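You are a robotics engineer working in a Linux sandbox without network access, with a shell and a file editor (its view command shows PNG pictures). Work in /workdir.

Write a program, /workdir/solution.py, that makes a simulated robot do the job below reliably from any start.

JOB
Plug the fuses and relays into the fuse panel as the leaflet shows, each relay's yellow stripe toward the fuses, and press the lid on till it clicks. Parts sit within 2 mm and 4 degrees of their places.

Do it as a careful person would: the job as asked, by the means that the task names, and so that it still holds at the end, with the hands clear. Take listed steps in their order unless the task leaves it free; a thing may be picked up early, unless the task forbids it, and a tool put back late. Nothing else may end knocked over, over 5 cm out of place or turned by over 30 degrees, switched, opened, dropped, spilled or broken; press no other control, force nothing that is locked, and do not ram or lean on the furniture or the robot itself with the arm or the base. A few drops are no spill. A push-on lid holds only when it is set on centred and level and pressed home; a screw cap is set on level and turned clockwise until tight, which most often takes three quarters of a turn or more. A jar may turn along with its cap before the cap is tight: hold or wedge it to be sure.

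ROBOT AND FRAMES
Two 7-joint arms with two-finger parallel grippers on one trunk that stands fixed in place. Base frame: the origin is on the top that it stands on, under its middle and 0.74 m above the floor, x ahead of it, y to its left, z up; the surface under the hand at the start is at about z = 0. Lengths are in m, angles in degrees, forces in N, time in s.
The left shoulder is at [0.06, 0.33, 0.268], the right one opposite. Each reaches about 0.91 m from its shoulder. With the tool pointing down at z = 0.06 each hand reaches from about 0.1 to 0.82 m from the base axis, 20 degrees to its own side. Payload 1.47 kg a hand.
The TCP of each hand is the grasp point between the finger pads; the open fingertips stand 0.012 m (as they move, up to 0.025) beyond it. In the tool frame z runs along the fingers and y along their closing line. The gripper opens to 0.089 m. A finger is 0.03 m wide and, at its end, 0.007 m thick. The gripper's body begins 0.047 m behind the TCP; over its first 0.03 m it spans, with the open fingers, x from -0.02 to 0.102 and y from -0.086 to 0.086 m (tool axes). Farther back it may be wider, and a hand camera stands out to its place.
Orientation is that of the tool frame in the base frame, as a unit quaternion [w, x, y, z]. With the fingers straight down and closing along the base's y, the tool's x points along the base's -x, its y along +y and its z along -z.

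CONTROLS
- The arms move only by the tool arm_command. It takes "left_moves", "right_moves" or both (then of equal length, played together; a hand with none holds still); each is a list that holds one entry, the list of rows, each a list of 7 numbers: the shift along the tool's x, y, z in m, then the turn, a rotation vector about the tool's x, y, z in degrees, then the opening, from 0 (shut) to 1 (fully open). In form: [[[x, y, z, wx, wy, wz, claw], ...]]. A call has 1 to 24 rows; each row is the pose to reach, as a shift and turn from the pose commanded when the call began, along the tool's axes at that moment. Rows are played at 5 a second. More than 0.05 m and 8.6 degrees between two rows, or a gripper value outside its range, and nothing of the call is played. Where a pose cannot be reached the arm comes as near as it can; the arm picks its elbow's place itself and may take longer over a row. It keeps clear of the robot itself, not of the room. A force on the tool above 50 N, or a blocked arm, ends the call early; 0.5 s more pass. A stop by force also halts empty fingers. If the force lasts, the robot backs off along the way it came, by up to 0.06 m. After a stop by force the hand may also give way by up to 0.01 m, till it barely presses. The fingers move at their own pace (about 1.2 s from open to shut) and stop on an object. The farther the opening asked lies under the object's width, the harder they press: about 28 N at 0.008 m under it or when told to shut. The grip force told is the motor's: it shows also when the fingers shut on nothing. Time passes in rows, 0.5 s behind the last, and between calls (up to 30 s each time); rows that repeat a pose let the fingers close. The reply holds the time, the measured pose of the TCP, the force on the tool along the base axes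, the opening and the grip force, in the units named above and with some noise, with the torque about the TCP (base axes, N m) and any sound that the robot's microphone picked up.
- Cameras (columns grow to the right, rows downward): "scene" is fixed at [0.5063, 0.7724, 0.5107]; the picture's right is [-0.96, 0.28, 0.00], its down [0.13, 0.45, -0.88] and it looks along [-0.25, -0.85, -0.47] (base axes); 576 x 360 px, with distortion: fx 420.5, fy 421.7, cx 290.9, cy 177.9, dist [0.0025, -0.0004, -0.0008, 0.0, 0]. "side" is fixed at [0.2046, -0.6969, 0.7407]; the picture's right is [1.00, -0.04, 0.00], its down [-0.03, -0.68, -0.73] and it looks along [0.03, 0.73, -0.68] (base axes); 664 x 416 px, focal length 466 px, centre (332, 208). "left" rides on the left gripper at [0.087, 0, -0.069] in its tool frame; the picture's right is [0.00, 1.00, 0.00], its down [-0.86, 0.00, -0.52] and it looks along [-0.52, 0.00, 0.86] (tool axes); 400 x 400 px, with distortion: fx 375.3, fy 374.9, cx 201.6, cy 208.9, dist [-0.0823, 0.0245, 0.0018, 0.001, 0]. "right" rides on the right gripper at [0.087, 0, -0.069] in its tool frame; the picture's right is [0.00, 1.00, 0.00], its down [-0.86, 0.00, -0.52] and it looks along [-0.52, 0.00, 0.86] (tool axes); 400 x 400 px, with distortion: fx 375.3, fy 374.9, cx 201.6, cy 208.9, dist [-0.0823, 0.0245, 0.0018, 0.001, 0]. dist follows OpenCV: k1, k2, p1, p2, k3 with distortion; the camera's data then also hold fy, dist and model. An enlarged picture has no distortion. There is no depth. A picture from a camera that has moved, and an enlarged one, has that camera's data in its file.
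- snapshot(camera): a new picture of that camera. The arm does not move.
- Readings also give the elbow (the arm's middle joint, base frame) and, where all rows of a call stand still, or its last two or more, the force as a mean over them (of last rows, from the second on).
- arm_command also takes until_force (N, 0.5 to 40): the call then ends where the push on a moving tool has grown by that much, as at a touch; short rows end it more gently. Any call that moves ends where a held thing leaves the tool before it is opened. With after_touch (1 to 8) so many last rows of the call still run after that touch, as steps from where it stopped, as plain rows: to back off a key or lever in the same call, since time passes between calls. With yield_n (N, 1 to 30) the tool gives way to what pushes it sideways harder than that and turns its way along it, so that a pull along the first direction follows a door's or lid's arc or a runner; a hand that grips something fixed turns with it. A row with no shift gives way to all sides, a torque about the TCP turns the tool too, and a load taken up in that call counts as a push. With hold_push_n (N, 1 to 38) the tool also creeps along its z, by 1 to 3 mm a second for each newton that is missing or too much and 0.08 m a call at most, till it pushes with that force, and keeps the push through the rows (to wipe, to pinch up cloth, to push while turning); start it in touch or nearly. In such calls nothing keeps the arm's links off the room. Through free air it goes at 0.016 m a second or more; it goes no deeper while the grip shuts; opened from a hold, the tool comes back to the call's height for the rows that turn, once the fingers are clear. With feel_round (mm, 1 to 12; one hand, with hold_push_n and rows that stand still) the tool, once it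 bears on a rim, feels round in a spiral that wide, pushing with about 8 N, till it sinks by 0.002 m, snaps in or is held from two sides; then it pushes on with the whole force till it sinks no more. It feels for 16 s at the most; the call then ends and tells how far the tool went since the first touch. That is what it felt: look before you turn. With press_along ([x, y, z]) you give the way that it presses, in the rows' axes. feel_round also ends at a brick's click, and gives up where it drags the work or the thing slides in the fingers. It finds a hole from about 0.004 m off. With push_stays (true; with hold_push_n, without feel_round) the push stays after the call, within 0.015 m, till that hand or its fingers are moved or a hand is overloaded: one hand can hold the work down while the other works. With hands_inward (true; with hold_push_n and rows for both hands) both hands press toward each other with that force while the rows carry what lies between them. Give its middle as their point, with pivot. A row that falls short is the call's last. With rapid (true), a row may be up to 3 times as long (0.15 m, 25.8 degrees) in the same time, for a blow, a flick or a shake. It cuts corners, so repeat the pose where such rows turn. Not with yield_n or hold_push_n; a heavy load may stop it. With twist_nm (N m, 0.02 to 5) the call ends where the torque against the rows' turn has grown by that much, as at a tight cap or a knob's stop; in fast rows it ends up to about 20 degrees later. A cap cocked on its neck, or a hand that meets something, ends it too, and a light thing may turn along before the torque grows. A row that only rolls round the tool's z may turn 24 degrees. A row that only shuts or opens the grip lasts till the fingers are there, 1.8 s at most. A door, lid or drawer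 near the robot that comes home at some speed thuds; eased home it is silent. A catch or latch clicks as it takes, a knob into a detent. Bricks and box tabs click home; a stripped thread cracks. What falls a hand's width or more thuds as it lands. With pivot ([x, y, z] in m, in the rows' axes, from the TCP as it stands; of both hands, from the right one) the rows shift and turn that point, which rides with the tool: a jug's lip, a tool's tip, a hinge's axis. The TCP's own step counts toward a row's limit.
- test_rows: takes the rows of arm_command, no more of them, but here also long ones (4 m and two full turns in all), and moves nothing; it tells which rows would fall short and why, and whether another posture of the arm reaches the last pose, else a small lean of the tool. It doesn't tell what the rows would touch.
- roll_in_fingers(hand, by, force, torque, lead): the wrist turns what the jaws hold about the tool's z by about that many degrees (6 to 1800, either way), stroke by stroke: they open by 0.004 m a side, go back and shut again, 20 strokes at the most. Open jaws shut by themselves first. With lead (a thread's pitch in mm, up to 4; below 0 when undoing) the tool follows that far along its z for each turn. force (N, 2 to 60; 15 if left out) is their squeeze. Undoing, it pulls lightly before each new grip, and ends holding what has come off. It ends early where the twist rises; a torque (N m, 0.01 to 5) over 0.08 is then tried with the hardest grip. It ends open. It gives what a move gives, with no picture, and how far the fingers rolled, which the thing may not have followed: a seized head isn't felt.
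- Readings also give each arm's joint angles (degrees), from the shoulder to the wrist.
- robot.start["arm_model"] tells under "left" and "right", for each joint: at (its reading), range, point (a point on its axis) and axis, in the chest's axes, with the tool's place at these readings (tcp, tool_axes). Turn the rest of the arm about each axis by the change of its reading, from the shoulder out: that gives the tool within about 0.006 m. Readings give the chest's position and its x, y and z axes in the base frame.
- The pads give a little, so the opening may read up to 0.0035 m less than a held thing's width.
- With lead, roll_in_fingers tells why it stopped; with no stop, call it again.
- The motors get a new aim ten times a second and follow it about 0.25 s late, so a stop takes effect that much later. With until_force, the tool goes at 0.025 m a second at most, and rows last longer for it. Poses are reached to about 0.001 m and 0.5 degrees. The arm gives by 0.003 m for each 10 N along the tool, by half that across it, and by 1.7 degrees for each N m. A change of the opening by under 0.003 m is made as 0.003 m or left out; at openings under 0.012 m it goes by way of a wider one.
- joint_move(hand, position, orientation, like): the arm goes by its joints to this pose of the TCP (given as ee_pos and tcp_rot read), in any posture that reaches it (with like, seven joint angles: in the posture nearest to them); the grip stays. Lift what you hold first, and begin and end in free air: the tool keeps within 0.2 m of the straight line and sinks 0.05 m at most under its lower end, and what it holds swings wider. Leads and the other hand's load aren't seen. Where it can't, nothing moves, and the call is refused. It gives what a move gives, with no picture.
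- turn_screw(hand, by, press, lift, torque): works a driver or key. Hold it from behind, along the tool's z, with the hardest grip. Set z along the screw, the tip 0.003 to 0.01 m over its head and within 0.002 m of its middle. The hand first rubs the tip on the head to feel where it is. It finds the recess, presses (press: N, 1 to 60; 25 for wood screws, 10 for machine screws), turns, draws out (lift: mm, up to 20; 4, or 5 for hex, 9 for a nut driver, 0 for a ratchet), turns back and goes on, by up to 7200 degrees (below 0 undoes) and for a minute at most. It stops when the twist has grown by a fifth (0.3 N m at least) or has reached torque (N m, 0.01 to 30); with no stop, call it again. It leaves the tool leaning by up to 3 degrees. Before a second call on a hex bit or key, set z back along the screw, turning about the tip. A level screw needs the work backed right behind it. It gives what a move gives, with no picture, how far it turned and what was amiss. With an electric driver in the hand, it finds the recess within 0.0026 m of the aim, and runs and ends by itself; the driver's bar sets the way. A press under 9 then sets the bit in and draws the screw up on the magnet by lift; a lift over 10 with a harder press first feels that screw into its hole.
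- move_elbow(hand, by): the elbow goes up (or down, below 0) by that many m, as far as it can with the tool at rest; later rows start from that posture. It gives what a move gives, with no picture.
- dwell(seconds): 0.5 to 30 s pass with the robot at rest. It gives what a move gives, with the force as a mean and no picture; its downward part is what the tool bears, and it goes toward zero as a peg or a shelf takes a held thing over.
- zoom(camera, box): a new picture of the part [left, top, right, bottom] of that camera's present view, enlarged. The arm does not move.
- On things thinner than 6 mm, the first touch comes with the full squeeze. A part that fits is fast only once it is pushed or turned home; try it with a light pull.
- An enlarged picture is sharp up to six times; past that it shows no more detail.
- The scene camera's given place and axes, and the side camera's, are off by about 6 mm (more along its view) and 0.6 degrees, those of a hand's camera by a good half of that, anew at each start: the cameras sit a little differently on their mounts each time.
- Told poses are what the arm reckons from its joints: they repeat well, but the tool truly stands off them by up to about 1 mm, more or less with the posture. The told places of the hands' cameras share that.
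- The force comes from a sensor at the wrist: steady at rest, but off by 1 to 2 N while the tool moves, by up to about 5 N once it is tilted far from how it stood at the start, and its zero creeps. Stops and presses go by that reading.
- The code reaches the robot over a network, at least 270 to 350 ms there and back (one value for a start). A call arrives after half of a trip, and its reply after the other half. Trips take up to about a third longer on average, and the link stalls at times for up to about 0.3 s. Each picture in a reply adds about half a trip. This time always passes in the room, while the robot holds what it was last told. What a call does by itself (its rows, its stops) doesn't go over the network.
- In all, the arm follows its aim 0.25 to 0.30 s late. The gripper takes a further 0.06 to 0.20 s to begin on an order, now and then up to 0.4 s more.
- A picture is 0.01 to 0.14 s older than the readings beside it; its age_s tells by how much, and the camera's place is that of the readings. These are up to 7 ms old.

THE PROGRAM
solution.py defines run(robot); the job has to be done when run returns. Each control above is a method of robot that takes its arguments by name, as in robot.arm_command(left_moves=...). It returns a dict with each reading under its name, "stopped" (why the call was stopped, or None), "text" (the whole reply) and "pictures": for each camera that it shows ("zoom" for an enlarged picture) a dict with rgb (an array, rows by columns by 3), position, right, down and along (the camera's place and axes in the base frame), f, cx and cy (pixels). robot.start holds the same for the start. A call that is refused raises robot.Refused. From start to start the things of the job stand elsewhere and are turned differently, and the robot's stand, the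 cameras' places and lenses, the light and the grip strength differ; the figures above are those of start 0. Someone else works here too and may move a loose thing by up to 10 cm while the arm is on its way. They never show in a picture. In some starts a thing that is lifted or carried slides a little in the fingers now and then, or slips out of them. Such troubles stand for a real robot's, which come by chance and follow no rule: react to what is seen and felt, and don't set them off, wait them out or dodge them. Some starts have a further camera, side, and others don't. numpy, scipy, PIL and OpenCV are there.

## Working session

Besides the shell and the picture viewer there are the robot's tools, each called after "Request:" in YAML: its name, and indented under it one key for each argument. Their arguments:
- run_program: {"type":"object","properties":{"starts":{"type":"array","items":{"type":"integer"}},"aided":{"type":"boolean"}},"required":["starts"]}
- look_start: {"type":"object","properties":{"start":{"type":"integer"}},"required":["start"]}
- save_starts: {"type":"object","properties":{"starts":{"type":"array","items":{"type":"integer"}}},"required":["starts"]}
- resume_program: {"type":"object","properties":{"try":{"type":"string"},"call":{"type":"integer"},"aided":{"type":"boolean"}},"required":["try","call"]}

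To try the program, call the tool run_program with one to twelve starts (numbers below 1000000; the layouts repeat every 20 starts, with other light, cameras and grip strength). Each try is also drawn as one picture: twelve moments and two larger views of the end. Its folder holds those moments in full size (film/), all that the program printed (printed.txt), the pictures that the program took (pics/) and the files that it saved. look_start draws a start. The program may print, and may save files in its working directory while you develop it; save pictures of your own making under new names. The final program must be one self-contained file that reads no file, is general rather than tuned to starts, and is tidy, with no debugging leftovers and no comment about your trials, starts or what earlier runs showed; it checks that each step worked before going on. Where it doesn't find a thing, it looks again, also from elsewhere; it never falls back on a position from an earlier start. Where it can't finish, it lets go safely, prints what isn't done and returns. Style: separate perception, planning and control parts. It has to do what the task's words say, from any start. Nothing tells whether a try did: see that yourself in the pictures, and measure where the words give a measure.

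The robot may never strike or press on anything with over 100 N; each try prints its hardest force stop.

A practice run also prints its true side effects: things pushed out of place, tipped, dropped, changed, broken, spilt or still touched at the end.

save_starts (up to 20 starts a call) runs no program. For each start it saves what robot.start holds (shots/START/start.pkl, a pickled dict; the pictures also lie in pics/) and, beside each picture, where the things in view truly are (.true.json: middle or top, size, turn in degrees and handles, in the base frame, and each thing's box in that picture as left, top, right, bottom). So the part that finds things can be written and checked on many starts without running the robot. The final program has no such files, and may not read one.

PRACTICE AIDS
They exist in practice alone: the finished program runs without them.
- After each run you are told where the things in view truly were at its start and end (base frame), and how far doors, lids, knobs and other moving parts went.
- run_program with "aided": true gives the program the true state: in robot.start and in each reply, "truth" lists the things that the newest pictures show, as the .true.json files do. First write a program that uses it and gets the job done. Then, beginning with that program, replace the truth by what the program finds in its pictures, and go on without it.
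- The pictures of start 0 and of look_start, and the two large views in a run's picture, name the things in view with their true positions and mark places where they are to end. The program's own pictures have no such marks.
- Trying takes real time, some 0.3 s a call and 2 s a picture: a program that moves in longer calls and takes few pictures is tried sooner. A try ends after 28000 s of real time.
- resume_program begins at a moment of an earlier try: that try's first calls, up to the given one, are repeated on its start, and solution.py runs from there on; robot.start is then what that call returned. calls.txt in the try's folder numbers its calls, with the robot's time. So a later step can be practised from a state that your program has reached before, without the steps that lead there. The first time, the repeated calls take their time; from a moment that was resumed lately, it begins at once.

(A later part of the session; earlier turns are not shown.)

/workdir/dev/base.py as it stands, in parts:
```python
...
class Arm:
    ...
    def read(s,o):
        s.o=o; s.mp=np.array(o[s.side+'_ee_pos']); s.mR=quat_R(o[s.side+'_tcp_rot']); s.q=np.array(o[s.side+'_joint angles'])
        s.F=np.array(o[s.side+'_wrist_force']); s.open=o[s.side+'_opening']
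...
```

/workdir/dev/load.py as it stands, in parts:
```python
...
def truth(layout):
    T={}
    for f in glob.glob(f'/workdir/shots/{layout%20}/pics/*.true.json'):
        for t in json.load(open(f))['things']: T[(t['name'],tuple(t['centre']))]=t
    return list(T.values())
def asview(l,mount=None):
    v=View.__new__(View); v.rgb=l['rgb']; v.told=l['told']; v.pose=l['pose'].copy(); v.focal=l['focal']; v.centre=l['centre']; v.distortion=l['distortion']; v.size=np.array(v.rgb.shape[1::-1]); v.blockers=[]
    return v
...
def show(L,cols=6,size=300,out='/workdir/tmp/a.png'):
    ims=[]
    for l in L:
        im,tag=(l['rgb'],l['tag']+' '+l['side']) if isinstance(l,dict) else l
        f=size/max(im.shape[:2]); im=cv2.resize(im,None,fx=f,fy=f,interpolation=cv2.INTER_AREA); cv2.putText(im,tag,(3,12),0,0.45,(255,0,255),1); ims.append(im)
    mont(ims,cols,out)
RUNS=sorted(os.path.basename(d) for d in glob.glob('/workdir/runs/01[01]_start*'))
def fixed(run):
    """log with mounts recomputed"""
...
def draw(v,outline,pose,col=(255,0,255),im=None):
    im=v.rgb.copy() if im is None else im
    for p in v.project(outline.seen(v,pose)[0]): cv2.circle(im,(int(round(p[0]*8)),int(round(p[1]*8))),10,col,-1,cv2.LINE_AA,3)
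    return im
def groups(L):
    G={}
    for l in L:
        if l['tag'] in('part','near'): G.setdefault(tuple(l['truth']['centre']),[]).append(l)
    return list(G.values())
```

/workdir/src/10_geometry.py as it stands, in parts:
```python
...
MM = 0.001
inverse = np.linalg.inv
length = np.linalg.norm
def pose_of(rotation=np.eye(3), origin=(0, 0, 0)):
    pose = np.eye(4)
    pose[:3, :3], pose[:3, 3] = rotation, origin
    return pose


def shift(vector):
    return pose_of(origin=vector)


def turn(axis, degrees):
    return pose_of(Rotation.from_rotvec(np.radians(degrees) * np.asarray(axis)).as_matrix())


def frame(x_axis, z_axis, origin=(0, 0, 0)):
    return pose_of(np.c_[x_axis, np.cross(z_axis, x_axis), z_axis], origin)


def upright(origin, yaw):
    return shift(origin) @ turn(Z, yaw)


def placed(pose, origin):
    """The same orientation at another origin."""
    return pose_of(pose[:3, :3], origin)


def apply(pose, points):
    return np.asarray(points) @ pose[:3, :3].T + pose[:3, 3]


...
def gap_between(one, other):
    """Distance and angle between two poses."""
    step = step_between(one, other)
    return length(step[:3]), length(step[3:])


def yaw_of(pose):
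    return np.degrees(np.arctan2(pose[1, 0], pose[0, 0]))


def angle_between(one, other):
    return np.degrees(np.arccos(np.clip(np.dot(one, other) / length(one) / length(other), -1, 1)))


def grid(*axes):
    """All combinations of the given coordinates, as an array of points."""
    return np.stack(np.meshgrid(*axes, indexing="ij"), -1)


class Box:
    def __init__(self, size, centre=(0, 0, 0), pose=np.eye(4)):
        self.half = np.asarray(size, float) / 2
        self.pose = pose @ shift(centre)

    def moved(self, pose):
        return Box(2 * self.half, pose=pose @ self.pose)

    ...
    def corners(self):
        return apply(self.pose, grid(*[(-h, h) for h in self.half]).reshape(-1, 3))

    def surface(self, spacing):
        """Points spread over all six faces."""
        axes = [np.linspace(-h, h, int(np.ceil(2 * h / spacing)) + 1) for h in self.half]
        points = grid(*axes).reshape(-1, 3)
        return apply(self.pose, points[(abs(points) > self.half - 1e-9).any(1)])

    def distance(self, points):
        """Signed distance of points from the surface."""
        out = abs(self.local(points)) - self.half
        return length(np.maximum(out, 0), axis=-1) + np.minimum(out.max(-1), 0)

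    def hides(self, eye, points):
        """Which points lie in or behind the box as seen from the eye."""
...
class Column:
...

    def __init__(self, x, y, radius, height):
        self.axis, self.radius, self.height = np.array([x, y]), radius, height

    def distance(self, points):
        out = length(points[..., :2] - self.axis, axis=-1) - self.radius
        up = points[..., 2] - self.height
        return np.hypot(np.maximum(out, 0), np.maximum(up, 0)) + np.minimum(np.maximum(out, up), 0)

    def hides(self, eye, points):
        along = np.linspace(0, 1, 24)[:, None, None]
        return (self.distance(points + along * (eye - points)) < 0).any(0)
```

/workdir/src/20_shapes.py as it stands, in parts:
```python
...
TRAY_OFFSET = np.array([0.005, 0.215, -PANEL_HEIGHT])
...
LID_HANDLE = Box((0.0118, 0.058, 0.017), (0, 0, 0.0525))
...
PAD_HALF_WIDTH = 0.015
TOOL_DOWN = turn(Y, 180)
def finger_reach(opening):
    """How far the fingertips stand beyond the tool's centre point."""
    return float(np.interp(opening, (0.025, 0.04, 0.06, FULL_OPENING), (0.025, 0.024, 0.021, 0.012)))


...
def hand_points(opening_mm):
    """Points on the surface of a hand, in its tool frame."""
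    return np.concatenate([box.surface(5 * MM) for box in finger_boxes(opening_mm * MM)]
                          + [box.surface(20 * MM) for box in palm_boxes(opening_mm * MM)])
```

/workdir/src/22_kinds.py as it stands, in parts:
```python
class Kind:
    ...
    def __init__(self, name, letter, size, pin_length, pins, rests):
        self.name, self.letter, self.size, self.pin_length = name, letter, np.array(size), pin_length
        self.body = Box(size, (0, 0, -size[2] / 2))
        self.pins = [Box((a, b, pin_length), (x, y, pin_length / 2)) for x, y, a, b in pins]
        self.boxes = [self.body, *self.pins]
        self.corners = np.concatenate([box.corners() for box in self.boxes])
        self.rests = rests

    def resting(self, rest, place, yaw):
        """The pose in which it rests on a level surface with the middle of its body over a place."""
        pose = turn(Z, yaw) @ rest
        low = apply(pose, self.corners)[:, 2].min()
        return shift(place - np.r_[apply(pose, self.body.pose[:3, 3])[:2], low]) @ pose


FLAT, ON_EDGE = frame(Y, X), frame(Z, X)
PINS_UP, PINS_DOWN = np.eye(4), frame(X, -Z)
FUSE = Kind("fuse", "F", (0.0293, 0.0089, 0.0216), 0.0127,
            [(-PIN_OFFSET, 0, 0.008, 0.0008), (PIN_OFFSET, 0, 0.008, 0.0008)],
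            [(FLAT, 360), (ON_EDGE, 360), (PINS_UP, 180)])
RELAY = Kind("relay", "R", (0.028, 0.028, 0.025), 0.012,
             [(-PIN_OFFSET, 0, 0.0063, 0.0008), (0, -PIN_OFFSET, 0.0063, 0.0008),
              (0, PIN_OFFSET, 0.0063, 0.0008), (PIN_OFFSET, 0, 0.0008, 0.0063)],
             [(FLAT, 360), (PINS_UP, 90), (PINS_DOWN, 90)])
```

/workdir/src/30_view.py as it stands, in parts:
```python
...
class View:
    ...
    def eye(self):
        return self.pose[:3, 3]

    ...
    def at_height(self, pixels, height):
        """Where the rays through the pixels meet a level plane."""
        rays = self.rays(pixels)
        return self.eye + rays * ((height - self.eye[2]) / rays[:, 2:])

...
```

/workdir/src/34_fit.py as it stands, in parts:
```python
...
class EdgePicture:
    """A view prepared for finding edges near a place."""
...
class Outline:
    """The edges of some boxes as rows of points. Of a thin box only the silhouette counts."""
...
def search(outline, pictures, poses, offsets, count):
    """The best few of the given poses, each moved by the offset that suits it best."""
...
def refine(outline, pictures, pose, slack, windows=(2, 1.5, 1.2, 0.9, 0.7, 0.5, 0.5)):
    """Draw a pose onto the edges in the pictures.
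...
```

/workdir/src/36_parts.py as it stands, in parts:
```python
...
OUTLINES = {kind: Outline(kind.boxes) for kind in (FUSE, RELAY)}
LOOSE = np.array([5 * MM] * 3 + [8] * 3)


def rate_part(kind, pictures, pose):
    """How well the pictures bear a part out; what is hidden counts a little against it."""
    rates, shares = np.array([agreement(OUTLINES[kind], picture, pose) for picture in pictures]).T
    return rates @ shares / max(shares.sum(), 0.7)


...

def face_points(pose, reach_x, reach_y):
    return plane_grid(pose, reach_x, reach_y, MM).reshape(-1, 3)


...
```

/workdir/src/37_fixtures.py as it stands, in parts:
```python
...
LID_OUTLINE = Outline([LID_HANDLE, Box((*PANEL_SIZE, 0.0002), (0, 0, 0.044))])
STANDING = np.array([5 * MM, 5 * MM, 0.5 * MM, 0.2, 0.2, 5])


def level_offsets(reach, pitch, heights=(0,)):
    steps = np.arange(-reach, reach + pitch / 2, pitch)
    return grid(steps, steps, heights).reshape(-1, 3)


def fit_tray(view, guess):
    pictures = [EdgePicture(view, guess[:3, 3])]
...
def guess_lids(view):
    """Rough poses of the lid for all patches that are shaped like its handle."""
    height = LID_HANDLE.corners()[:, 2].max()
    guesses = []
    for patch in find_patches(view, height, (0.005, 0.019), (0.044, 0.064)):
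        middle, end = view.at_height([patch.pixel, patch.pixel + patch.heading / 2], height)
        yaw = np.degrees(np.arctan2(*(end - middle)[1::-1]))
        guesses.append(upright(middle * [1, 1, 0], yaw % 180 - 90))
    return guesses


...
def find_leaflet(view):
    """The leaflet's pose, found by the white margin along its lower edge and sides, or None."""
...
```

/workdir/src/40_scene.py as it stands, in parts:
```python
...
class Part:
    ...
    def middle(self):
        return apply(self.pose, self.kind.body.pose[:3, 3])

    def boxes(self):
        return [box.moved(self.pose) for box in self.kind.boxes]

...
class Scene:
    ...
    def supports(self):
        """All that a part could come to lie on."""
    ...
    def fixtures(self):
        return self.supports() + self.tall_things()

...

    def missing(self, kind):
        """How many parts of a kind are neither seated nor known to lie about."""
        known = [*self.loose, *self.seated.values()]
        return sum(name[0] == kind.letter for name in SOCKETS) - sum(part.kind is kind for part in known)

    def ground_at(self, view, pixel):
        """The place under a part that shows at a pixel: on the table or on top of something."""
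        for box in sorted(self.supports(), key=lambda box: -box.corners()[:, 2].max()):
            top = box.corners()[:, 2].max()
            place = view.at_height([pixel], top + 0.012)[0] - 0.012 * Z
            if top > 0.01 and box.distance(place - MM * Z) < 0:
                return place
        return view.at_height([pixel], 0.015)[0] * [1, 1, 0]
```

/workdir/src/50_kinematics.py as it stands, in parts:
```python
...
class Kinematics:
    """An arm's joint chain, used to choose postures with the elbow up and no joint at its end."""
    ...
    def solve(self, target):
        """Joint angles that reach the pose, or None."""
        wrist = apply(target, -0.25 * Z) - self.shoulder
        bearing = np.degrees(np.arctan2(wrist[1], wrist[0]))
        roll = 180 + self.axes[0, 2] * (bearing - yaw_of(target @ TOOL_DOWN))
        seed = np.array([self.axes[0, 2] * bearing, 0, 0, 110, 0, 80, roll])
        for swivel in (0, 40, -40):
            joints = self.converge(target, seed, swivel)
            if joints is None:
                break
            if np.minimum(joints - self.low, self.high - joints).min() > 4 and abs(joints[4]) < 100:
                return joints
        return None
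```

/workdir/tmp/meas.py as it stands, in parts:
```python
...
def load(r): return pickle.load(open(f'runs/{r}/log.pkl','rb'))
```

```bash
cd /workdir && python3 - <<'E'
import re
p='src/10_geometry.py'; s=open(p).read()
s=s.replace("""        self.pose = pose @ shift(centre)

""","""        self.pose = pose @ shift(centre)
        self.top = self.pose[2, 3] + abs(self.pose[2, :3]) @ self.half

""")
s=s.replace("""    def __init__(self, x, y, radius, height):
        self.axis, self.radius, self.height = np.array([x, y]), radius, height
""","""    def __init__(self, x, y, radius, top):
        self.axis, self.radius, self.top = np.array([x, y]), radius, top
""").replace("up = points[..., 2] - self.height","up = points[..., 2] - self.top")
s=s.replace('''def angle_between(one, other):
    return np.degrees(np.arccos(np.clip(np.dot(one, other) / length(one) / length(other), -1, 1)))
''','''def bearing_of(vector):
    return np.degrees(np.arctan2(vector[1], vector[0]))


def yaw_of(pose):
    return bearing_of(pose[:3, 0])


def angle_between(one, other):
    return np.degrees(np.arctan2(length(np.cross(one, other)), np.dot(one, other)))


def turn_toward(one, other, limit=180):
    """The shortest turn that takes one direction to another, or at most so far toward it."""
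    axis = np.cross(one, other)
    return turn(axis / (length(axis) + 1e-12), min(angle_between(one, other), limit))


def about(point, rotation):
    return shift(point) @ rotation @ shift(-point)


def squared(pose):
    """The pose with each of its axes turned onto the nearest axis of its frame."""
    nearest = min(Rotation.create_group("O").as_matrix(), key=lambda axes: length(axes - pose[:3, :3]))
    return pose_of(nearest, pose[:3, 3])
''').replace('''def yaw_of(pose):
    return np.degrees(np.arctan2(pose[1, 0], pose[0, 0]))


''','')
s=s.replace('''    return np.stack(np.meshgrid(*axes, indexing="ij"), -1)
''','''    return np.stack(np.meshgrid(*axes, indexing="ij"), -1)


def level_offsets(reach, pitch, heights=(0,)):
    steps = np.arange(-reach, reach + pitch / 2, pitch)
    return grid(steps, steps, heights).reshape(-1, 3)
''')
open(p,'w').write(s)
p='src/37_fixtures.py'; s=open(p).read()
s=s.replace('''def level_offsets(reach, pitch, heights=(0,)):
    steps = np.arange(-reach, reach + pitch / 2, pitch)
    return grid(steps, steps, heights).reshape(-1, 3)


''','').replace('''STANDING = np.array([5 * MM, 5 * MM, 0.5 * MM, 0.2, 0.2, 5])
''','')
s=s.replace('''    height = LID_HANDLE.corners()[:, 2].max()
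''','''    height = LID_HANDLE.top
''').replace('''        yaw = np.degrees(np.arctan2(*(end - middle)[1::-1]))
        guesses.append(upright(middle * [1, 1, 0], yaw % 180 - 90))''','''        guesses.append(upright(middle * [1, 1, 0], bearing_of(end - middle) % 180 - 90))''')
open(p,'w').write(s)
p='src/50_kinematics.py'; s=open(p).read()
s=s.replace('''        wrist = apply(target, -0.25 * Z) - self.shoulder
        bearing = np.degrees(np.arctan2(wrist[1], wrist[0]))
''','''        bearing = bearing_of(apply(target, -0.25 * Z) - self.shoulder)
''')
open(p,'w').write(s)
p='src/40_scene.py'; s=open(p).read()
s=s.replace('''        for box in sorted(self.supports(), key=lambda box: -box.corners()[:, 2].max()):
            top = box.corners()[:, 2].max()
            place = view.at_height([pixel], top + 0.012)[0] - 0.012 * Z
            if top > 0.01 and box.distance(place - MM * Z) < 0:''','''        for box in sorted(self.supports(), key=lambda box: -box.top):
            place = view.at_height([pixel], box.top + 0.012)[0] - 0.012 * Z
            if box.top > 0.01 and box.distance(place - MM * Z) < 0:''')
s=s.replace('''        return apply(self.pose, self.kind.body.pose[:3, 3])
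''','''        return apply(self.pose, self.kind.middle)
''')
s=s.replace('''    def missing(self, kind):''','''    def could_lean(self, part):
        """Whether a part lies so close to something that it need not rest on the table alone."""
        return clearance(self.obstacles(but=part), apply(part.pose, part.kind.surface)) < 4 * MM

    def missing(self, kind):''')
open(p,'w').write(s)
p='src/10_geometry.py'; s=open(p).read()
s=s.rstrip('\n')+'''


def clearance(things, points, enough=0.03):
    """The least distance of the points from the things, as far as that is less than enough."""
    for thing in things:
        low = points[points[:, 2] < thing.top + enough]
        if len(low):
            enough = min(enough, thing.distance(low).min())
    return enough
'''
open(p,'w').write(s)
p='src/22_kinds.py'; s=open(p).read()
s=s.replace('''        self.corners = np.concatenate([box.corners() for box in self.boxes])
''','''        self.middle = self.body.pose[:3, 3]
        self.corners = np.concatenate([box.corners() for box in self.boxes])
        self.surface = np.concatenate([box.surface(3 * MM) for box in self.boxes])
''').replace("apply(pose, self.body.pose[:3, 3])[:2]","apply(pose, self.middle)[:2]")
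s=s.replace('''low]) @ pose

''','''low]) @ pose

    def levelled(self, pose):
        """The nearest pose in which it rests on the table."""
        axis = pose[:3, abs(pose[2, :3]).argmax()]
        rest = placed(turn_toward(axis * np.sign(axis[2]), Z) @ pose, (0, 0, 0))
        return self.resting(rest, apply(pose, self.middle) * [1, 1, 0], 0)

    def sides_up(self):
        """Its directions that point up when it lies flat."""
        return [Y, -Y] + [X, -X] * (self.size[0] == self.size[1])

''',1)
open(p,'w').write(s)
p='src/36_parts.py'; s=open(p).read()
s=s.replace('''LOOSE = np.array([5 * MM] * 3 + [8] * 3)
''','''# How far a thing may be off a guess, along and about x, y and z.
LOOSE = np.array([5 * MM] * 3 + [8] * 3)
STANDING = np.array([5 * MM, 5 * MM, 0.5 * MM, 0.2, 0.2, 5])
GRIPPED = np.array([3 * MM, 0.8 * MM, 3 * MM, 1, 6, 1])


def own_slack(slack, pose):
    """The same slack in the axes of a pose."""
    return np.sqrt(np.square(slack).reshape(2, 3) @ pose[:3, :3] ** 2).ravel()
''')
s=s.replace('''def face_points(''','''def refit_part(views, kind, pose, level):
    """A closer fit near a known pose, on the table if it is level: how well it fits and the pose."""
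    middle = apply(pose, kind.middle)
    pictures = [EdgePicture(view, middle) for view in views]
    pose = kind.levelled(pose) if level else pose
    slack = own_slack(STANDING if level else LOOSE / 6, pose)
    turned = [about(middle, turn(Z, yaw)) @ pose for yaw in range(-9, 10, 3)]
    fits = [refine(OUTLINES[kind], pictures, rough, slack) for rough in
            [pose, *search(OUTLINES[kind], pictures, turned, level_offsets(8 * MM, MM), 2)]]
    return max(((rate_part(kind, pictures, fit), fit) for fit in fits), key=lambda entry: entry[0])


def fit_held(views, kind, tcp, in_hand):
    """How a part sits in a hand, in which it may have slid: how well that fits and the pose."""
    pictures = [EdgePicture(view, apply(tcp @ in_hand, kind.middle)) for view in views]
    middle = apply(in_hand, kind.middle)
    turned = [tcp @ about(middle, turn(Y, angle)) @ in_hand for angle in range(-24, 25, 4)]
    offsets = level_offsets(0.010, MM) @ tcp[:3, [0, 2, 1]].T
    fits = [refine(OUTLINES[kind], pictures, rough, own_slack(GRIPPED, in_hand)) for rough in
            [tcp @ in_hand, *search(OUTLINES[kind], pictures, turned, offsets, 3)]]
    return max(((rate_part(kind, pictures, fit), inverse(tcp) @ fit) for fit in fits),
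               key=lambda entry: entry[0])


def face_points(''')
open(p,'w').write(s)
E
cat > src/54_grasps.py <<'E'
# --------------------------------------------------------------------------------------------------
# Planning: grasps
# --------------------------------------------------------------------------------------------------

CRUISING_HEIGHT = 0.18
FLOOR_GAP = 1.5 * MM
LEAST_ROOM = 1.0 * MM
# The share of a part's body that the giving hand covers; the rest is for the taking hand.
GIVER_SHARE = 0.43


@dataclass
class Grasp:
    in_hand: np.ndarray
    width: float
    opening: float
    cost: float = 0.0

    def tcp_for(self, pose):
        return pose @ inverse(self.in_hand)


def hand_at(tcp, opening):
    return apply(tcp, hand_points(round(opening / MM)))


def drawn_back(tcp):
    """The pose drawn back along the fingers, up to the height at which the hands travel."""
    return tcp @ shift(Z * min(0, (CRUISING_HEIGHT - tcp[2, 3]) / min(tcp[2, 2], -0.4)))


def room_to_reach(obstacles, tcp, opening):
    """The room that a hand has on its way in to a pose."""
    room = 0.01
    for back in (0, 0.012, 0.04, 0.1, 0.16):
        if room >= LEAST_ROOM:
            room = clearance(obstacles, hand_at(tcp @ shift(-back * Z), opening), room)
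    return room


def grasp_at(part, tool, along, lift, play):
    """A grasp with the tool so turned, off the part's middle by along, its tips lift over the floor."""
    local = apply(inverse(tool), part.corners())
    width = np.ptp(local[:, 1])
    middle = apply(inverse(tool), part.middle)
    tcp = tool @ shift((middle[0] + along, local[:, 1].min() + width / 2, middle[2]))
    tips = [(x, side * (width / 2 + play + 7 * MM), finger_reach(width))
            for x in (-PAD_HALF_WIDTH, PAD_HALF_WIDTH) for side in (-1, 1)]
    floor = max(part.corners()[:, 2].min(), 0) + FLOOR_GAP + lift
    tcp = tcp @ shift(Z * (floor - apply(tcp, tips)[:, 2].min()) / tool[2, 2])
    return Grasp(inverse(tcp) @ part.pose, width, width + 2 * play, cost=0.002 / play)


def pad_contact(kind, grasp):
    """How many points of a part's surface come to lie against the worse of the two pads."""
    x, y, z = apply(grasp.in_hand, kind.surface).T
    between = (abs(x) < PAD_HALF_WIDTH - MM) & (z < finger_reach(grasp.width) - 2 * MM)
    return min((between & (side * y > grasp.width / 2 - 3 * MM)).sum() for side in (-1, 1))


def ranked(scene, part, families):
    """The best grasp with enough room from each family, the best first."""
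    near = [thing for thing in scene.obstacles(but=part)
            if thing.distance(part.middle) < 0.06 + 2 * thing.top]
    chosen = []
    for family in families:
        rated = []
        for grasp in sorted(family, key=lambda grasp: grasp.cost):
            if rated and grasp.cost >= min(other.cost for other in rated):
                break
            room = room_to_reach(near, grasp.tcp_for(part.pose), grasp.opening)
            if room >= LEAST_ROOM:
                grasp.cost += max(0, 4 - room / MM)
                rated.append(grasp)
        chosen += sorted(rated, key=lambda grasp: grasp.cost)[:1]
    return sorted(chosen, key=lambda grasp: grasp.cost)


def giving_grasps(scene, part):
    """Grasps of a flat-lying part from above that leave its head free for the other hand."""
    kind, axes = part.kind, part.pose[:3, :3]
    tilt, up = min(((angle_between(axes @ side, Z), axes @ side) for side in kind.sides_up()),
                   key=lambda entry: entry[0])
    if tilt > 5:
        return []
    along = PAD_HALF_WIDTH + (0.5 - GIVER_SHARE) * kind.size[2]
    lifts = (0,) if kind is FUSE else (4 * MM, 9 * MM)
    return ranked(scene, part, [[grasp_at(part, frame(axes[:, 2], -up), along, lift, play)
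                                 for lift in lifts for play in (6.5 * MM, 3.5 * MM)]])


def shifting_grasps(scene, part):
    """Grasps of any sort that are good enough to take a part to a freer place."""
    def family(tool, cost):
        for along, lift, play in itertools.product((0, -7 * MM, 7 * MM, -14 * MM, 14 * MM),
                                                   (0, 4 * MM, 9 * MM), (6 * MM, 3 * MM)):
            grasp = grasp_at(part, tool, along, lift, play)
            contact = pad_contact(part.kind, grasp)
            if contact >= 6:
                grasp.cost += cost + 10 / contact + abs(along) / 0.02
                yield grasp

    families = []
    for axis in part.pose[:3, :3].T:
        slope = 90 - angle_between(axis, Z)
        if abs(slope) > 50:
            continue
        for way, skew, tilt, lean in itertools.product((1, -1), (0, -15, 15, -30, 30), (0, -15, 15, -30, 30),
                                                       {0, round(np.clip(slope, -30, 30) / 6) * 6}):
            tool = (turn(Z, bearing_of(way * axis) - 90 + skew) @ turn(X, way * lean) @ turn(Y, tilt)
                    @ TOOL_DOWN)
            families.append(family(tool, angle_between(tool[:3, 1], way * axis) / 10 + abs(tilt) / 20))
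    return ranked(scene, part, families)


def laying_tilt(kind, grasp):
    """How to tilt the tool so that the part in it lies flat, or topples so after a short drop."""
    options = []
    for side, limit in itertools.product(kind.sides_up(), (60, 45, 30)):
        up = grasp.in_hand[:3, :3] @ side
        tool = TOOL_DOWN @ turn_toward(up, -Z, limit)
        low = apply(tool @ grasp.in_hand, kind.corners)[:, 2].min()
        drop = max(0, low - hand_at(tool, grasp.opening)[:, 2].min() + FLOOR_GAP)
        origin = np.r_[-apply(tool @ grasp.in_hand, kind.middle)[:2], drop - low]
        options.append((drop / MM + angle_between(tool[:3, :3] @ up, Z) / 2, placed(tool, origin)))
    return min(options, key=lambda option: option[0])[1]


def free_spots(scene, part, near):
    """Places on the table with room all round for a hand, the best first."""
    spots = grid(np.arange(0.14, 0.47, 0.02), np.arange(-0.42, 0.43, 0.02), [5 * MM]).reshape(-1, 3)
    room = np.min([thing.distance(spots) - min(thing.top, 0.16) / 2 for thing in scene.obstacles(but=part)], 0)
    order = np.argsort(length(spots - near, axis=1) - 8 * np.minimum(room, 0.06))
    return [spots[k] * [1, 1, 0] for k in order if room[k] > 0.025]


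def laying_poses(scene, part, grasp, shoulder):
    """Poses of the tool that lay a held part on a free spot, its pins across the arm's reach."""
    tool = laying_tilt(part.kind, grasp)
    pins = bearing_of((tool @ grasp.in_hand)[:3, 2])
    obstacles = scene.obstacles(but=part)
    for spot in free_spots(scene, part, part.middle)[::2]:
        for across in (90, -90, 135, -135, 45, -45):
            tcp = upright(spot, bearing_of(spot - shoulder) + across - pins) @ tool
            if room_to_reach(obstacles, tcp, grasp.opening) > 8 * MM:
                yield tcp


def lid_grasps():
    tool = shift((0, 0, 0.071)) @ TOOL_DOWN
    return [Grasp(inverse(turn(Z, yaw) @ tool), 2 * LID_HANDLE.half[0], 0.034) for yaw in (90, -90)]


def giving_pose(sign):
    """Where a hand holds a part out, with the head up and toward the other arm."""
    return frame((sign * Y - Z) / 2 ** 0.5, (-sign * Y - Z) / 2 ** 0.5, (0.30, 0, CRUISING_HEIGHT))


def taking_pose(giver, middle):
    """Where the other hand takes the part, its fingertips just short of the giver's pads."""
    origin = apply(giver, (-PAD_HALF_WIDTH - 1.5 * MM - finger_reach(0), *middle[1:]))
    return frame(-np.sign(giver[0, 1]) * giver[:3, 1], giver[:3, 0], origin)
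E
cat > src/56_views.py <<'E'
# --------------------------------------------------------------------------------------------------
# Planning: where to look from
# --------------------------------------------------------------------------------------------------

SURVEY_SPOTS = [np.array([x, sign * y, 0]) for sign in (-1, 1)
                for x, y in ((0.44, 0.1), (0.44, 0.36), (0.18, 0.42), (0.18, 0.1))]


def looking_at(target, distance, heading, slant):
    """A camera's pose; it looks toward the heading, by the slant away from straight down."""
    return upright(target, heading) @ turn(Y, -slant) @ frame(Y, -Z) @ shift(-distance * Z)


def around(place, reach):
    return Box((2 * reach, 2 * reach, 0.02), place).corners()


def overhead_views(spot):
    return [looking_at(spot, 0.46, heading, 0) for heading in (0, 30, -30, 180)]


def slanted_views(spot, heading):
    return [looking_at(spot, 0.42, heading + more, 25) for more in (0, 35, -35, 70, -70)]


def calibration_views(panel):
    return [looking_at(panel[:3, 3], *view) for view in
            ((0.22, 0, 0), (0.2, 0, 31), (0.25, 0, 50), (0.22, 90, 31), (0.22, 180, 31), (0.22, -90, 31))]


def watching_views(panel, sign):
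    """Views from an arm's own side on what the other hand holds over the panel."""
    return [looking_at(panel[:3, 3], 0.42, yaw_of(panel) - sign * heading, slant)
            for slant in (58, 45) for heading in (90, 110, 125)]


def close_views(scene, part, earlier=None):
    """Views of a part, first those that show most of it and differ enough from an earlier one."""
    points = apply(part.pose, part.kind.surface[::7]) + 2 * MM * Z
    things = scene.obstacles(but=part)
    rated = []
    for heading, slant in itertools.product(range(0, 360, 30), (12, 32)):
        camera = looking_at(part.middle, 0.32, heading, slant)
        hidden = np.any([thing.hides(camera[:3, 3], points) for thing in things], 0).mean()
        apart = 90 if earlier is None else angle_between(camera[:3, 2], earlier.pose[:3, 2])
        rated.append((hidden + max(0, 1 - apart / 50) - slant / 1000, camera))
    return [camera for _, camera in sorted(rated, key=lambda entry: entry[0])]
E
cat > tmp/t15.py <<'E'
exec(open('dev/load.py').read())
D=pickle.load(open('tmp/parts.pkl','rb'))
def scene_of(r):
    L,p=fixed(r); sc=Scene(panel=p,trays=[p@shift(TRAY_OFFSET*[1,s,1]) for s in(1,-1)])
    for t in truth(int(r[-2:])):
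        if t['name']=='fuse panel lid': sc.lid=upright(np.r_[t['centre'][:2],0],t['yaw']%180-90 if abs(t['yaw']%180-90)<45 else (t['yaw']+90)%180-90)
    l=[l for l in L if l['tag']=='leaflet'][0]; sc.leaflet=find_leaflet(asview(l))
    for d in D[r]: sc.loose.append(Part(FUSE if d['kind']=='F' else RELAY,d['pose']))
    for q in sc.loose:
        if not sc.could_lean(q) or gap_between(q.pose,q.kind.levelled(q.pose))[1]<6: q.pose=q.kind.levelled(q.pose)
    return sc
if __name__=='__main__':
  for r in RUNS:
    sc=scene_of(r); st=pickle.load(open(f'shots/{int(r[-2:])%20}/start.pkl','rb')); K=[Kinematics(st,s) for s in('left','right')]
    def reach(q,g): 
        T=g.tcp_for(q.pose); return [k for k in(0,1) if K[k].solve(T) is not None and K[k].solve(drawn_back(T)) is not None]
    for q in sc.loose:
        G=giving_grasps(sc,q)
        if G and reach(q,G[0]): continue
        t=time.time(); S=shifting_grasps(sc,q); t=time.time()-t
        g=next((g for g in S if reach(q,g)),None)
        s='NONE' if g is None else 'cost %.1f w %.0f op %.0f tilt %.0f arms %s'%(g.cost,g.width*1e3,g.opening*1e3,angle_between(g.tcp_for(q.pose)[:3,2],-Z),reach(q,g))
        print(r[-2:],q.kind.name,np.round(q.middle,3),'lean %.0f'%gap_between(q.pose,q.kind.levelled(q.pose))[1],'giving',len(G),'shifting',len(S),'%.1fs'%t,s)
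E
python3 tmp/t15.py
```

```text
Traceback (most recent call last):
  File "/workdir/tmp/t15.py", line 18, in <module>
    G=giving_grasps(sc,q)
  File "/workdir/src/54_grasps.py", line 82, in giving_grasps
    tilt, up = min(((angle_between(axes @ side, Z), axes @ side) for side in kind.sides_up()),
                                                                             ~~~~~~~~~~~~~^^
  File "/workdir/src/22_kinds.py", line 31, in sides_up
    return [Y, -Y] + [X, -X] * (self.size[0] == self.size[1])
                     ~~~~~~~~^~~~~~~~~~~~~~~~~~~~~~~~~~~~~~~~
TypeError: can't multiply sequence by non-int of type 'numpy.bool'
```

```bash
cd /workdir && sed -i 's/return \[Y, -Y\] + \[X, -X\] \* (self.size\[0\] == self.size\[1\])/return [X, -X, Y, -Y] if self.size[0] == self.size[1] else [Y, -Y]/' src/22_kinds.py && time python3 tmp/t15.py
```

```text
20 fuse [0.468 0.116 0.004] lean 0 giving 0 shifting 32 0.4s cost 0.6 w 29 op 41 tilt 0 arms [0, 1]
20 fuse [0.083 0.062 0.004] lean 0 giving 0 shifting 1 0.4s cost 3.1 w 34 op 46 tilt 15 arms [0, 1]
20 relay [0.22  0.01  0.014] lean 0 giving 0 shifting 42 1.7s cost 0.4 w 28 op 40 tilt 0 arms [0, 1]
20 relay [ 0.173 -0.286  0.014] lean 0 giving 0 shifting 27 1.6s cost 1.5 w 37 op 49 tilt 15 arms [0]
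23 fuse [0.442 0.057 0.004] lean 0 giving 0 shifting 29 0.4s cost 0.6 w 29 op 41 tilt 0 arms [0, 1]
23 fuse [ 0.15  -0.043  0.004] lean 0 giving 0 shifting 23 0.5s cost 0.6 w 29 op 41 tilt 0 arms [0, 1]
23 fuse [ 0.337 -0.013  0.004] lean 0 giving 0 shifting 2 0.5s cost 3.3 w 29 op 35 tilt 0 arms [0, 1]
21 fuse [0.268 0.072 0.01 ] lean 24 giving 0 shifting 16 0.8s cost 1.2 w 35 op 47 tilt 0 arms [0, 1]
21 fuse [0.333 0.076 0.004] lean 0 giving 0 shifting 23 0.5s cost 0.6 w 29 op 41 tilt 0 arms [0, 1]
21 relay [ 0.12  -0.166  0.014] lean 0 giving 0 shifting 70 1.4s cost 0.4 w 28 op 40 tilt 0 arms [0]
21 relay [ 0.341 -0.284  0.014] lean 0 giving 0 shifting 25 1.8s cost 2.0 w 37 op 43 tilt 0 arms [0, 1]
22 fuse [ 0.097 -0.002  0.004] lean 0 giving 0 shifting 0 0.4s NONE
22 relay [ 0.15  -0.286  0.014] lean 0 giving 0 shifting 11 1.5s cost 2.0 w 28 op 40 tilt 30 arms [1]
24 relay [0.288 0.073 0.016] lean 12 giving 0 shifting 40 1.9s cost 0.8 w 37 op 49 tilt 12 arms [0]
24 relay [ 0.231 -0.381  0.014] lean 0 giving 1 shifting 78 0.7s cost 1.2 w 28 op 40 tilt 15 arms [0]
24 relay [ 0.161 -0.255  0.014] lean 0 giving 0 shifting 30 1.3s cost 1.2 w 28 op 40 tilt 15 arms [0]
24 relay [ 0.493 -0.252  0.014] lean 0 giving 0 shifting 72 0.9s cost 0.4 w 28 op 40 tilt 0 arms [1]
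25 fuse [0.278 0.118 0.009] lean 15 giving 0 shifting 8 0.8s cost 1.7 w 30 op 42 tilt 12 arms [0, 1]
25 fuse [0.251 0.374 0.004] lean 0 giving 1 shifting 35 0.4s cost 1.6 w 29 op 41 tilt 15 arms [0, 1]
25 fuse [ 0.284 -0.125  0.007] lean 10 giving 0 shifting 0 0.9s NONE
25 relay [ 0.167 -0.078  0.014] lean 0 giving 0 shifting 78 1.8s cost 0.4 w 28 op 40 tilt 0 arms [0, 1]
28 fuse [0.184 0.236 0.004] lean 0 giving 0 shifting 22 0.4s cost 0.6 w 29 op 41 tilt 0 arms [1]
28 fuse [ 0.224 -0.005  0.004] lean 0 giving 0 shifting 18 0.5s cost 1.1 w 34 op 46 tilt 0 arms [0, 1]
28 relay [ 0.365 -0.17   0.014] lean 0 giving 0 shifting 37 1.8s cost 0.7 w 37 op 49 tilt 0 arms [0, 1]
29 relay [ 0.124 -0.225  0.014] lean 0 giving 0 shifting 29 1.5s cost 1.5 w 37 op 49 tilt 15 arms [0]
29 relay [ 0.292 -0.185  0.017] lean 15 giving 0 shifting 46 2.6s cost 3.0 w 43 op 49 tilt 12 arms [0, 1]
32 fuse [0.392 0.172 0.004] lean 0 giving 0 shifting 8 0.4s cost 2.0 w 34 op 40 tilt 0 arms [0, 1]
32 fuse [ 0.33  -0.183  0.007] lean 16 giving 0 shifting 5 0.7s cost 7.2 w 43 op 55 tilt 0 arms [0, 1]
32 relay [ 0.146 -0.034  0.014] lean 0 giving 0 shifting 48 1.4s cost 0.4 w 28 op 40 tilt 0 arms [0, 1]
32 relay [ 0.206 -0.398  0.014] lean 0 giving 1 shifting 68 0.8s cost 1.2 w 28 op 40 tilt 15 arms [0]
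34 fuse [ 0.094 -0.004  0.004] lean 0 giving 0 shifting 2 0.4s cost 3.5 w 29 op 41 tilt 30 arms [0, 1]
34 relay [ 0.236 -0.218  0.014] lean 0 giving 0 shifting 19 1.9s cost 1.7 w 37 op 49 tilt 0 arms [0]
35 fuse [0.091 0.005 0.004] lean 0 giving 0 shifting 0 0.4s NONE
35 relay [ 0.078 -0.127  0.014] lean 0 giving 0 shifting 61 1.3s cost 0.4 w 28 op 40 tilt 0 arms [0]
35 relay [ 0.21  -0.141  0.014] lean 0 giving 0 shifting 25 2.3s cost 1.0 w 37 op 49 tilt 0 arms [0, 1]
39 fuse [0.092 0.108 0.004] lean 0 giving 0 shifting 21 0.4s cost 0.6 w 29 op 41 tilt 0 arms [1]
39 fuse [0.221 0.035 0.004] lean 0 giving 0 shifting 17 0.4s cost 0.6 w 29 op 41 tilt 0 arms [0, 1]
39 fuse [ 0.229 -0.025  0.004] lean 0 giving 0 shifting 10 0.5s cost 1.7 w 29 op 35 tilt 0 arms [0, 1]
39 relay [ 0.218 -0.235  0.014] lean 0 giving 0 shifting 78 0.9s cost 0.4 w 28 op 40 tilt 0 arms [0]
real	0m56.633s
user	0m52.412s
sys	0m2.936s
```

```bash
cd /workdir && cat > tmp/t16.py <<'E'
import sys; __name__='x'; exec(open('tmp/t15.py').read())
ims=[]
for r,pt in(('011_start22',(0.097,0)),('011_start35',(0.091,0.005)),('011_start25',(0.284,-0.125)),('011_start32',(0.33,-0.183)),('010_start23',(0.337,-0.013)),('010_start20',(0.083,0.062))):
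    sc=scene_of(r); L,p=fixed(r); q=min(sc.loose,key=lambda q:length(q.middle[:2]-pt))
    g=min(groups(L),key=lambda g:length(np.array(g[0]["truth"]["centre"])[:2]-q.middle[:2]))
    for l in g[:2]:
        v=asview(l); im=draw(v,OUTLINES[q.kind],q.pose)
        for b in sc.fixtures():
            if isinstance(b,Box) and b.distance(q.middle)<0.1: im=draw(v,Outline([b]),np.eye(4),(0,255,255),im)
        ims.append((im,r[-2:]))
show(ims,4,380)
E
python3 tmp/t16.py
```

```text
(no output)
```

View /workdir/tmp/a.png

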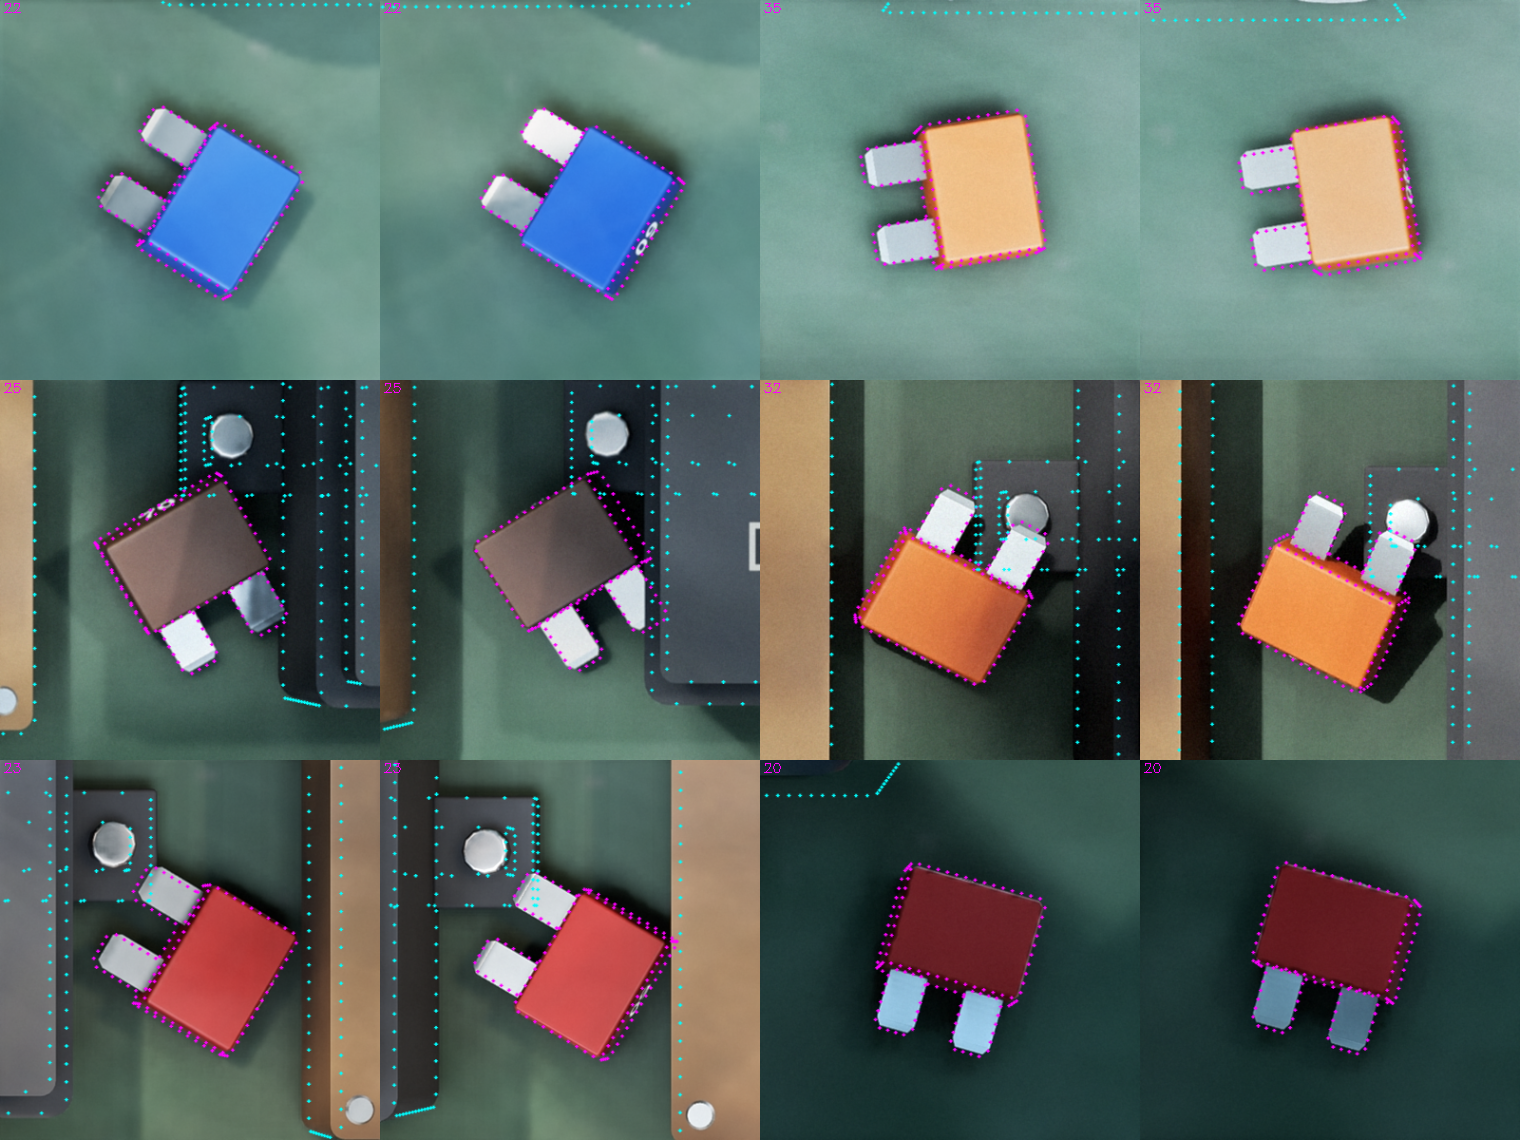

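```bash
cd /workdir && python3 - <<'E'
p='src/54_grasps.py'; s=open(p).read()
s=s.replace('''class Grasp:
    in_hand: np.ndarray
    width: float
    opening: float
    cost: float = 0.0
''','''class Grasp:
    """Where a thing is in the tool's frame. With a shove, the shut fingers stand beside it to push it."""
    in_hand: np.ndarray
    width: float
    opening: float
    cost: float = 0.0
    shove: np.ndarray = field(default_factory=lambda: np.zeros(3))
''')
s=s.replace('''            room = room_to_reach(near, grasp.tcp_for(part.pose), grasp.opening)
''','''            room = min(room_to_reach(near, shift(share * grasp.shove) @ grasp.tcp_for(part.pose), grasp.opening)
                       for share in np.linspace(0, 1, 1 + int(length(grasp.shove) / 0.012)))
''')
s=s.replace('''< 0.06 + 2 * thing.top]''','''< 0.1 + 2 * thing.top]''')
s=s.replace('''(0, -15, 15, -30, 30), (0, -15, 15, -30, 30),
                                                       {0,''','''(0, -15, 15, -30, 30), range(-45, 46, 15),
                                                       {0,''')
s=s.replace('''def laying_tilt(''','''def shoves(scene, part):
    """Ways of pushing a part out of a tight place with shut fingers."""
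    def family(tool, shove, cost):
        ahead = shove / length(shove)
        hand = hand_at(tool, 0)
        low = hand[:, 2].min()
        tip = np.r_[hand[hand[:, 2] < low + 4 * MM, :2].mean(0), low - FLOOR_GAP]
        for aside in (0, -6 * MM, 6 * MM):
            place = np.r_[part.middle[:2], max(surface[:, 2].min(), 0)] + aside * np.cross(Z, ahead) - tip
            while clearance(part.boxes(), hand + place) < 3 * MM:
                place -= 2 * MM * ahead
            yield Grasp(inverse(placed(tool, place)) @ part.pose, 0, 0, cost + abs(aside) / 0.012, shove)

    surface = apply(part.pose, part.kind.surface)
    obstacles = scene.obstacles(but=part)
    families = []
    for heading, far in itertools.product(range(0, 360, 15), (0.04, 0.07)):
        shove = apply(turn(Z, heading), far * X)
        passing = min(clearance(obstacles, surface + share * shove + MM * Z) for share in (0.25, 0.5, 0.75, 1))
        if passing > 0 and (part.middle + shove)[0] > 0:
            cost = far / 0.05 - room_on_table(obstacles, part.middle + shove) / (5 * MM)
            families += [family(turn(Z, heading + yaw) @ turn(Y, tilt) @ TOOL_DOWN, shove, cost + abs(tilt) / 20)
                         for yaw in range(0, 360, 90) for tilt in (0, -30, 30)]
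    return ranked(scene, part, families)


def room_on_table(obstacles, spots):
    """How free places are; a tall thing counts as nearer than it is."""
    return np.minimum(0.06, np.min([thing.distance(spots) - min(thing.top, 0.16) / 2 for thing in obstacles], 0))


def laying_tilt(''')
s=s.replace('''def free_spots(scene, part, near):
    """Places on the table with room all round for a hand, the best first."""
    spots = grid(np.arange(0.14, 0.47, 0.02), np.arange(-0.42, 0.43, 0.02), [5 * MM]).reshape(-1, 3)
    room = np.min([thing.distance(spots) - min(thing.top, 0.16) / 2 for thing in scene.obstacles(but=part)], 0)
    order = np.argsort(length(spots - near, axis=1) - 8 * np.minimum(room, 0.06))
    return [spots[k] * [1, 1, 0] for k in order if room[k] > 0.025]
''','''def free_spots(obstacles, near):
    """Places on the table with room all round for a hand, the best first."""
    spots = grid(np.arange(0.14, 0.47, 0.025), np.arange(-0.425, 0.43, 0.025), [0]).reshape(-1, 3)
    room = room_on_table(obstacles, spots)
    return [spots[k] for k in np.argsort(length(spots - near, axis=1) - 8 * room) if room[k] > 0.025]
''').replace("free_spots(scene, part, part.middle)[::2]","free_spots(obstacles, part.middle)")
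open(p,'w').write(s)
E
cat > tmp/t17.py <<'E'
__name__='x'; exec(open('tmp/t15.py').read())
rng=np.random.default_rng(1)
def report(r,sc,q,K):
    def reach(q,g): 
        T=g.tcp_for(q.pose); return [k for k in(0,1) if K[k].solve(T) is not None and K[k].solve(drawn_back(T)) is not None]
    G=giving_grasps(sc,q)
    if G and reach(q,G[0]): return 'give'
    t=time.time(); S=shifting_grasps(sc,q); g=next((g for g in S if reach(q,g)),None)
    if g is not None and g.cost<4: return 'shift'
    s='NONE' if g is None else 'cost %.1f w %.0f tilt %.0f'%(g.cost,g.width*1e3,angle_between(g.tcp_for(q.pose)[:3,2],-Z))
    P=shoves(sc,q); h=next((g for g in P if reach(q,g)),None)
    s2='NONE' if h is None else 'cost %.1f %s tilt %.0f'%(h.cost,np.round(h.shove[:2]*1e3),angle_between(h.tcp_for(q.pose)[:3,2],-Z))
    print(r[-2:],q.kind.name,np.round(q.middle,3),'lean %.0f'%gap_between(q.pose,q.kind.levelled(q.pose))[1],len(S),s,'| shove',len(P),s2,'%.1fs'%(time.time()-t),flush=True)
    return 'shove' if h is not None else 'poor' if g is not None else 'none'
from collections import Counter
C=Counter()
for r in RUNS:
    sc=scene_of(r); st=pickle.load(open(f'shots/{int(r[-2:])%20}/start.pkl','rb')); K=[Kinematics(st,s) for s in('left','right')]
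    for q in sc.loose: C[report(r,sc,q,K)]+=1
print(C); C=Counter()
for r in RUNS:
    sc=scene_of(r); st=pickle.load(open(f'shots/{int(r[-2:])%20}/start.pkl','rb')); K=[Kinematics(st,s) for s in('left','right')]
    for q in sc.loose:
        while True:
            q.pose=q.kind.resting(FLAT,np.r_[rng.uniform([0.05,-0.4],[0.5,0.4]),0],rng.uniform(0,360))
            if clearance(sc.obstacles(but=q),apply(q.pose,q.kind.surface))>0.5*MM: break
        C[report('rnd',sc,q,K)]+=1
print(C)
E
time python3 tmp/t17.py
```

```text
22 fuse [ 0.097 -0.002  0.004] lean 0 2 cost 4.0 w 29 tilt 45 | shove 32 cost -3.9 [ 18. -68.] tilt 30 10.4s
25 fuse [ 0.284 -0.125  0.007] lean 10 0 NONE | shove 6 cost -2.1 [70.  0.] tilt 30 3.5s
32 fuse [ 0.33  -0.183  0.007] lean 16 5 cost 7.2 w 43 tilt 0 | shove 16 cost -1.7 [40.  0.] tilt 0 2.7s
35 fuse [0.091 0.005 0.004] lean 0 0 NONE | shove 6 cost -0.5 [ 0. 70.] tilt 30 7.8s
Counter({'give': 81, 'shift': 35, 'shove': 4})
nd fuse [ 0.173 -0.394  0.004] lean 0 9 cost 4.0 w 29 tilt 45 | shove 135 cost -5.1 [ 18. -68.] tilt 30 12.4s
nd fuse [ 0.083 -0.194  0.004] lean 0 1 cost 6.1 w 35 tilt 0 | shove 96 cost -4.5 [-61.  35.] tilt 0 11.8s
nd fuse [ 0.101 -0.027  0.004] lean 0 2 cost 4.0 w 29 tilt 45 | shove 45 cost -7.7 [61. 35.] tilt 30 9.1s
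nd fuse [0.18  0.37  0.004] lean 0 9 cost 4.0 w 29 tilt 45 | shove 139 cost -6.9 [61. 35.] tilt 30 10.0s
nd fuse [0.123 0.258 0.004] lean 0 1 cost 4.6 w 29 tilt 30 | shove 6 cost 5.4 [-35. -61.] tilt 30 4.1s
nd fuse [ 0.1   -0.044  0.004] lean 0 2 cost 4.0 w 29 tilt 45 | shove 56 cost -8.2 [ 18. -68.] tilt 30 9.7s
Counter({'give': 70, 'shift': 44, 'shove': 6})
real	3m26.554s
user	3m20.766s
sys	0m4.684s
```

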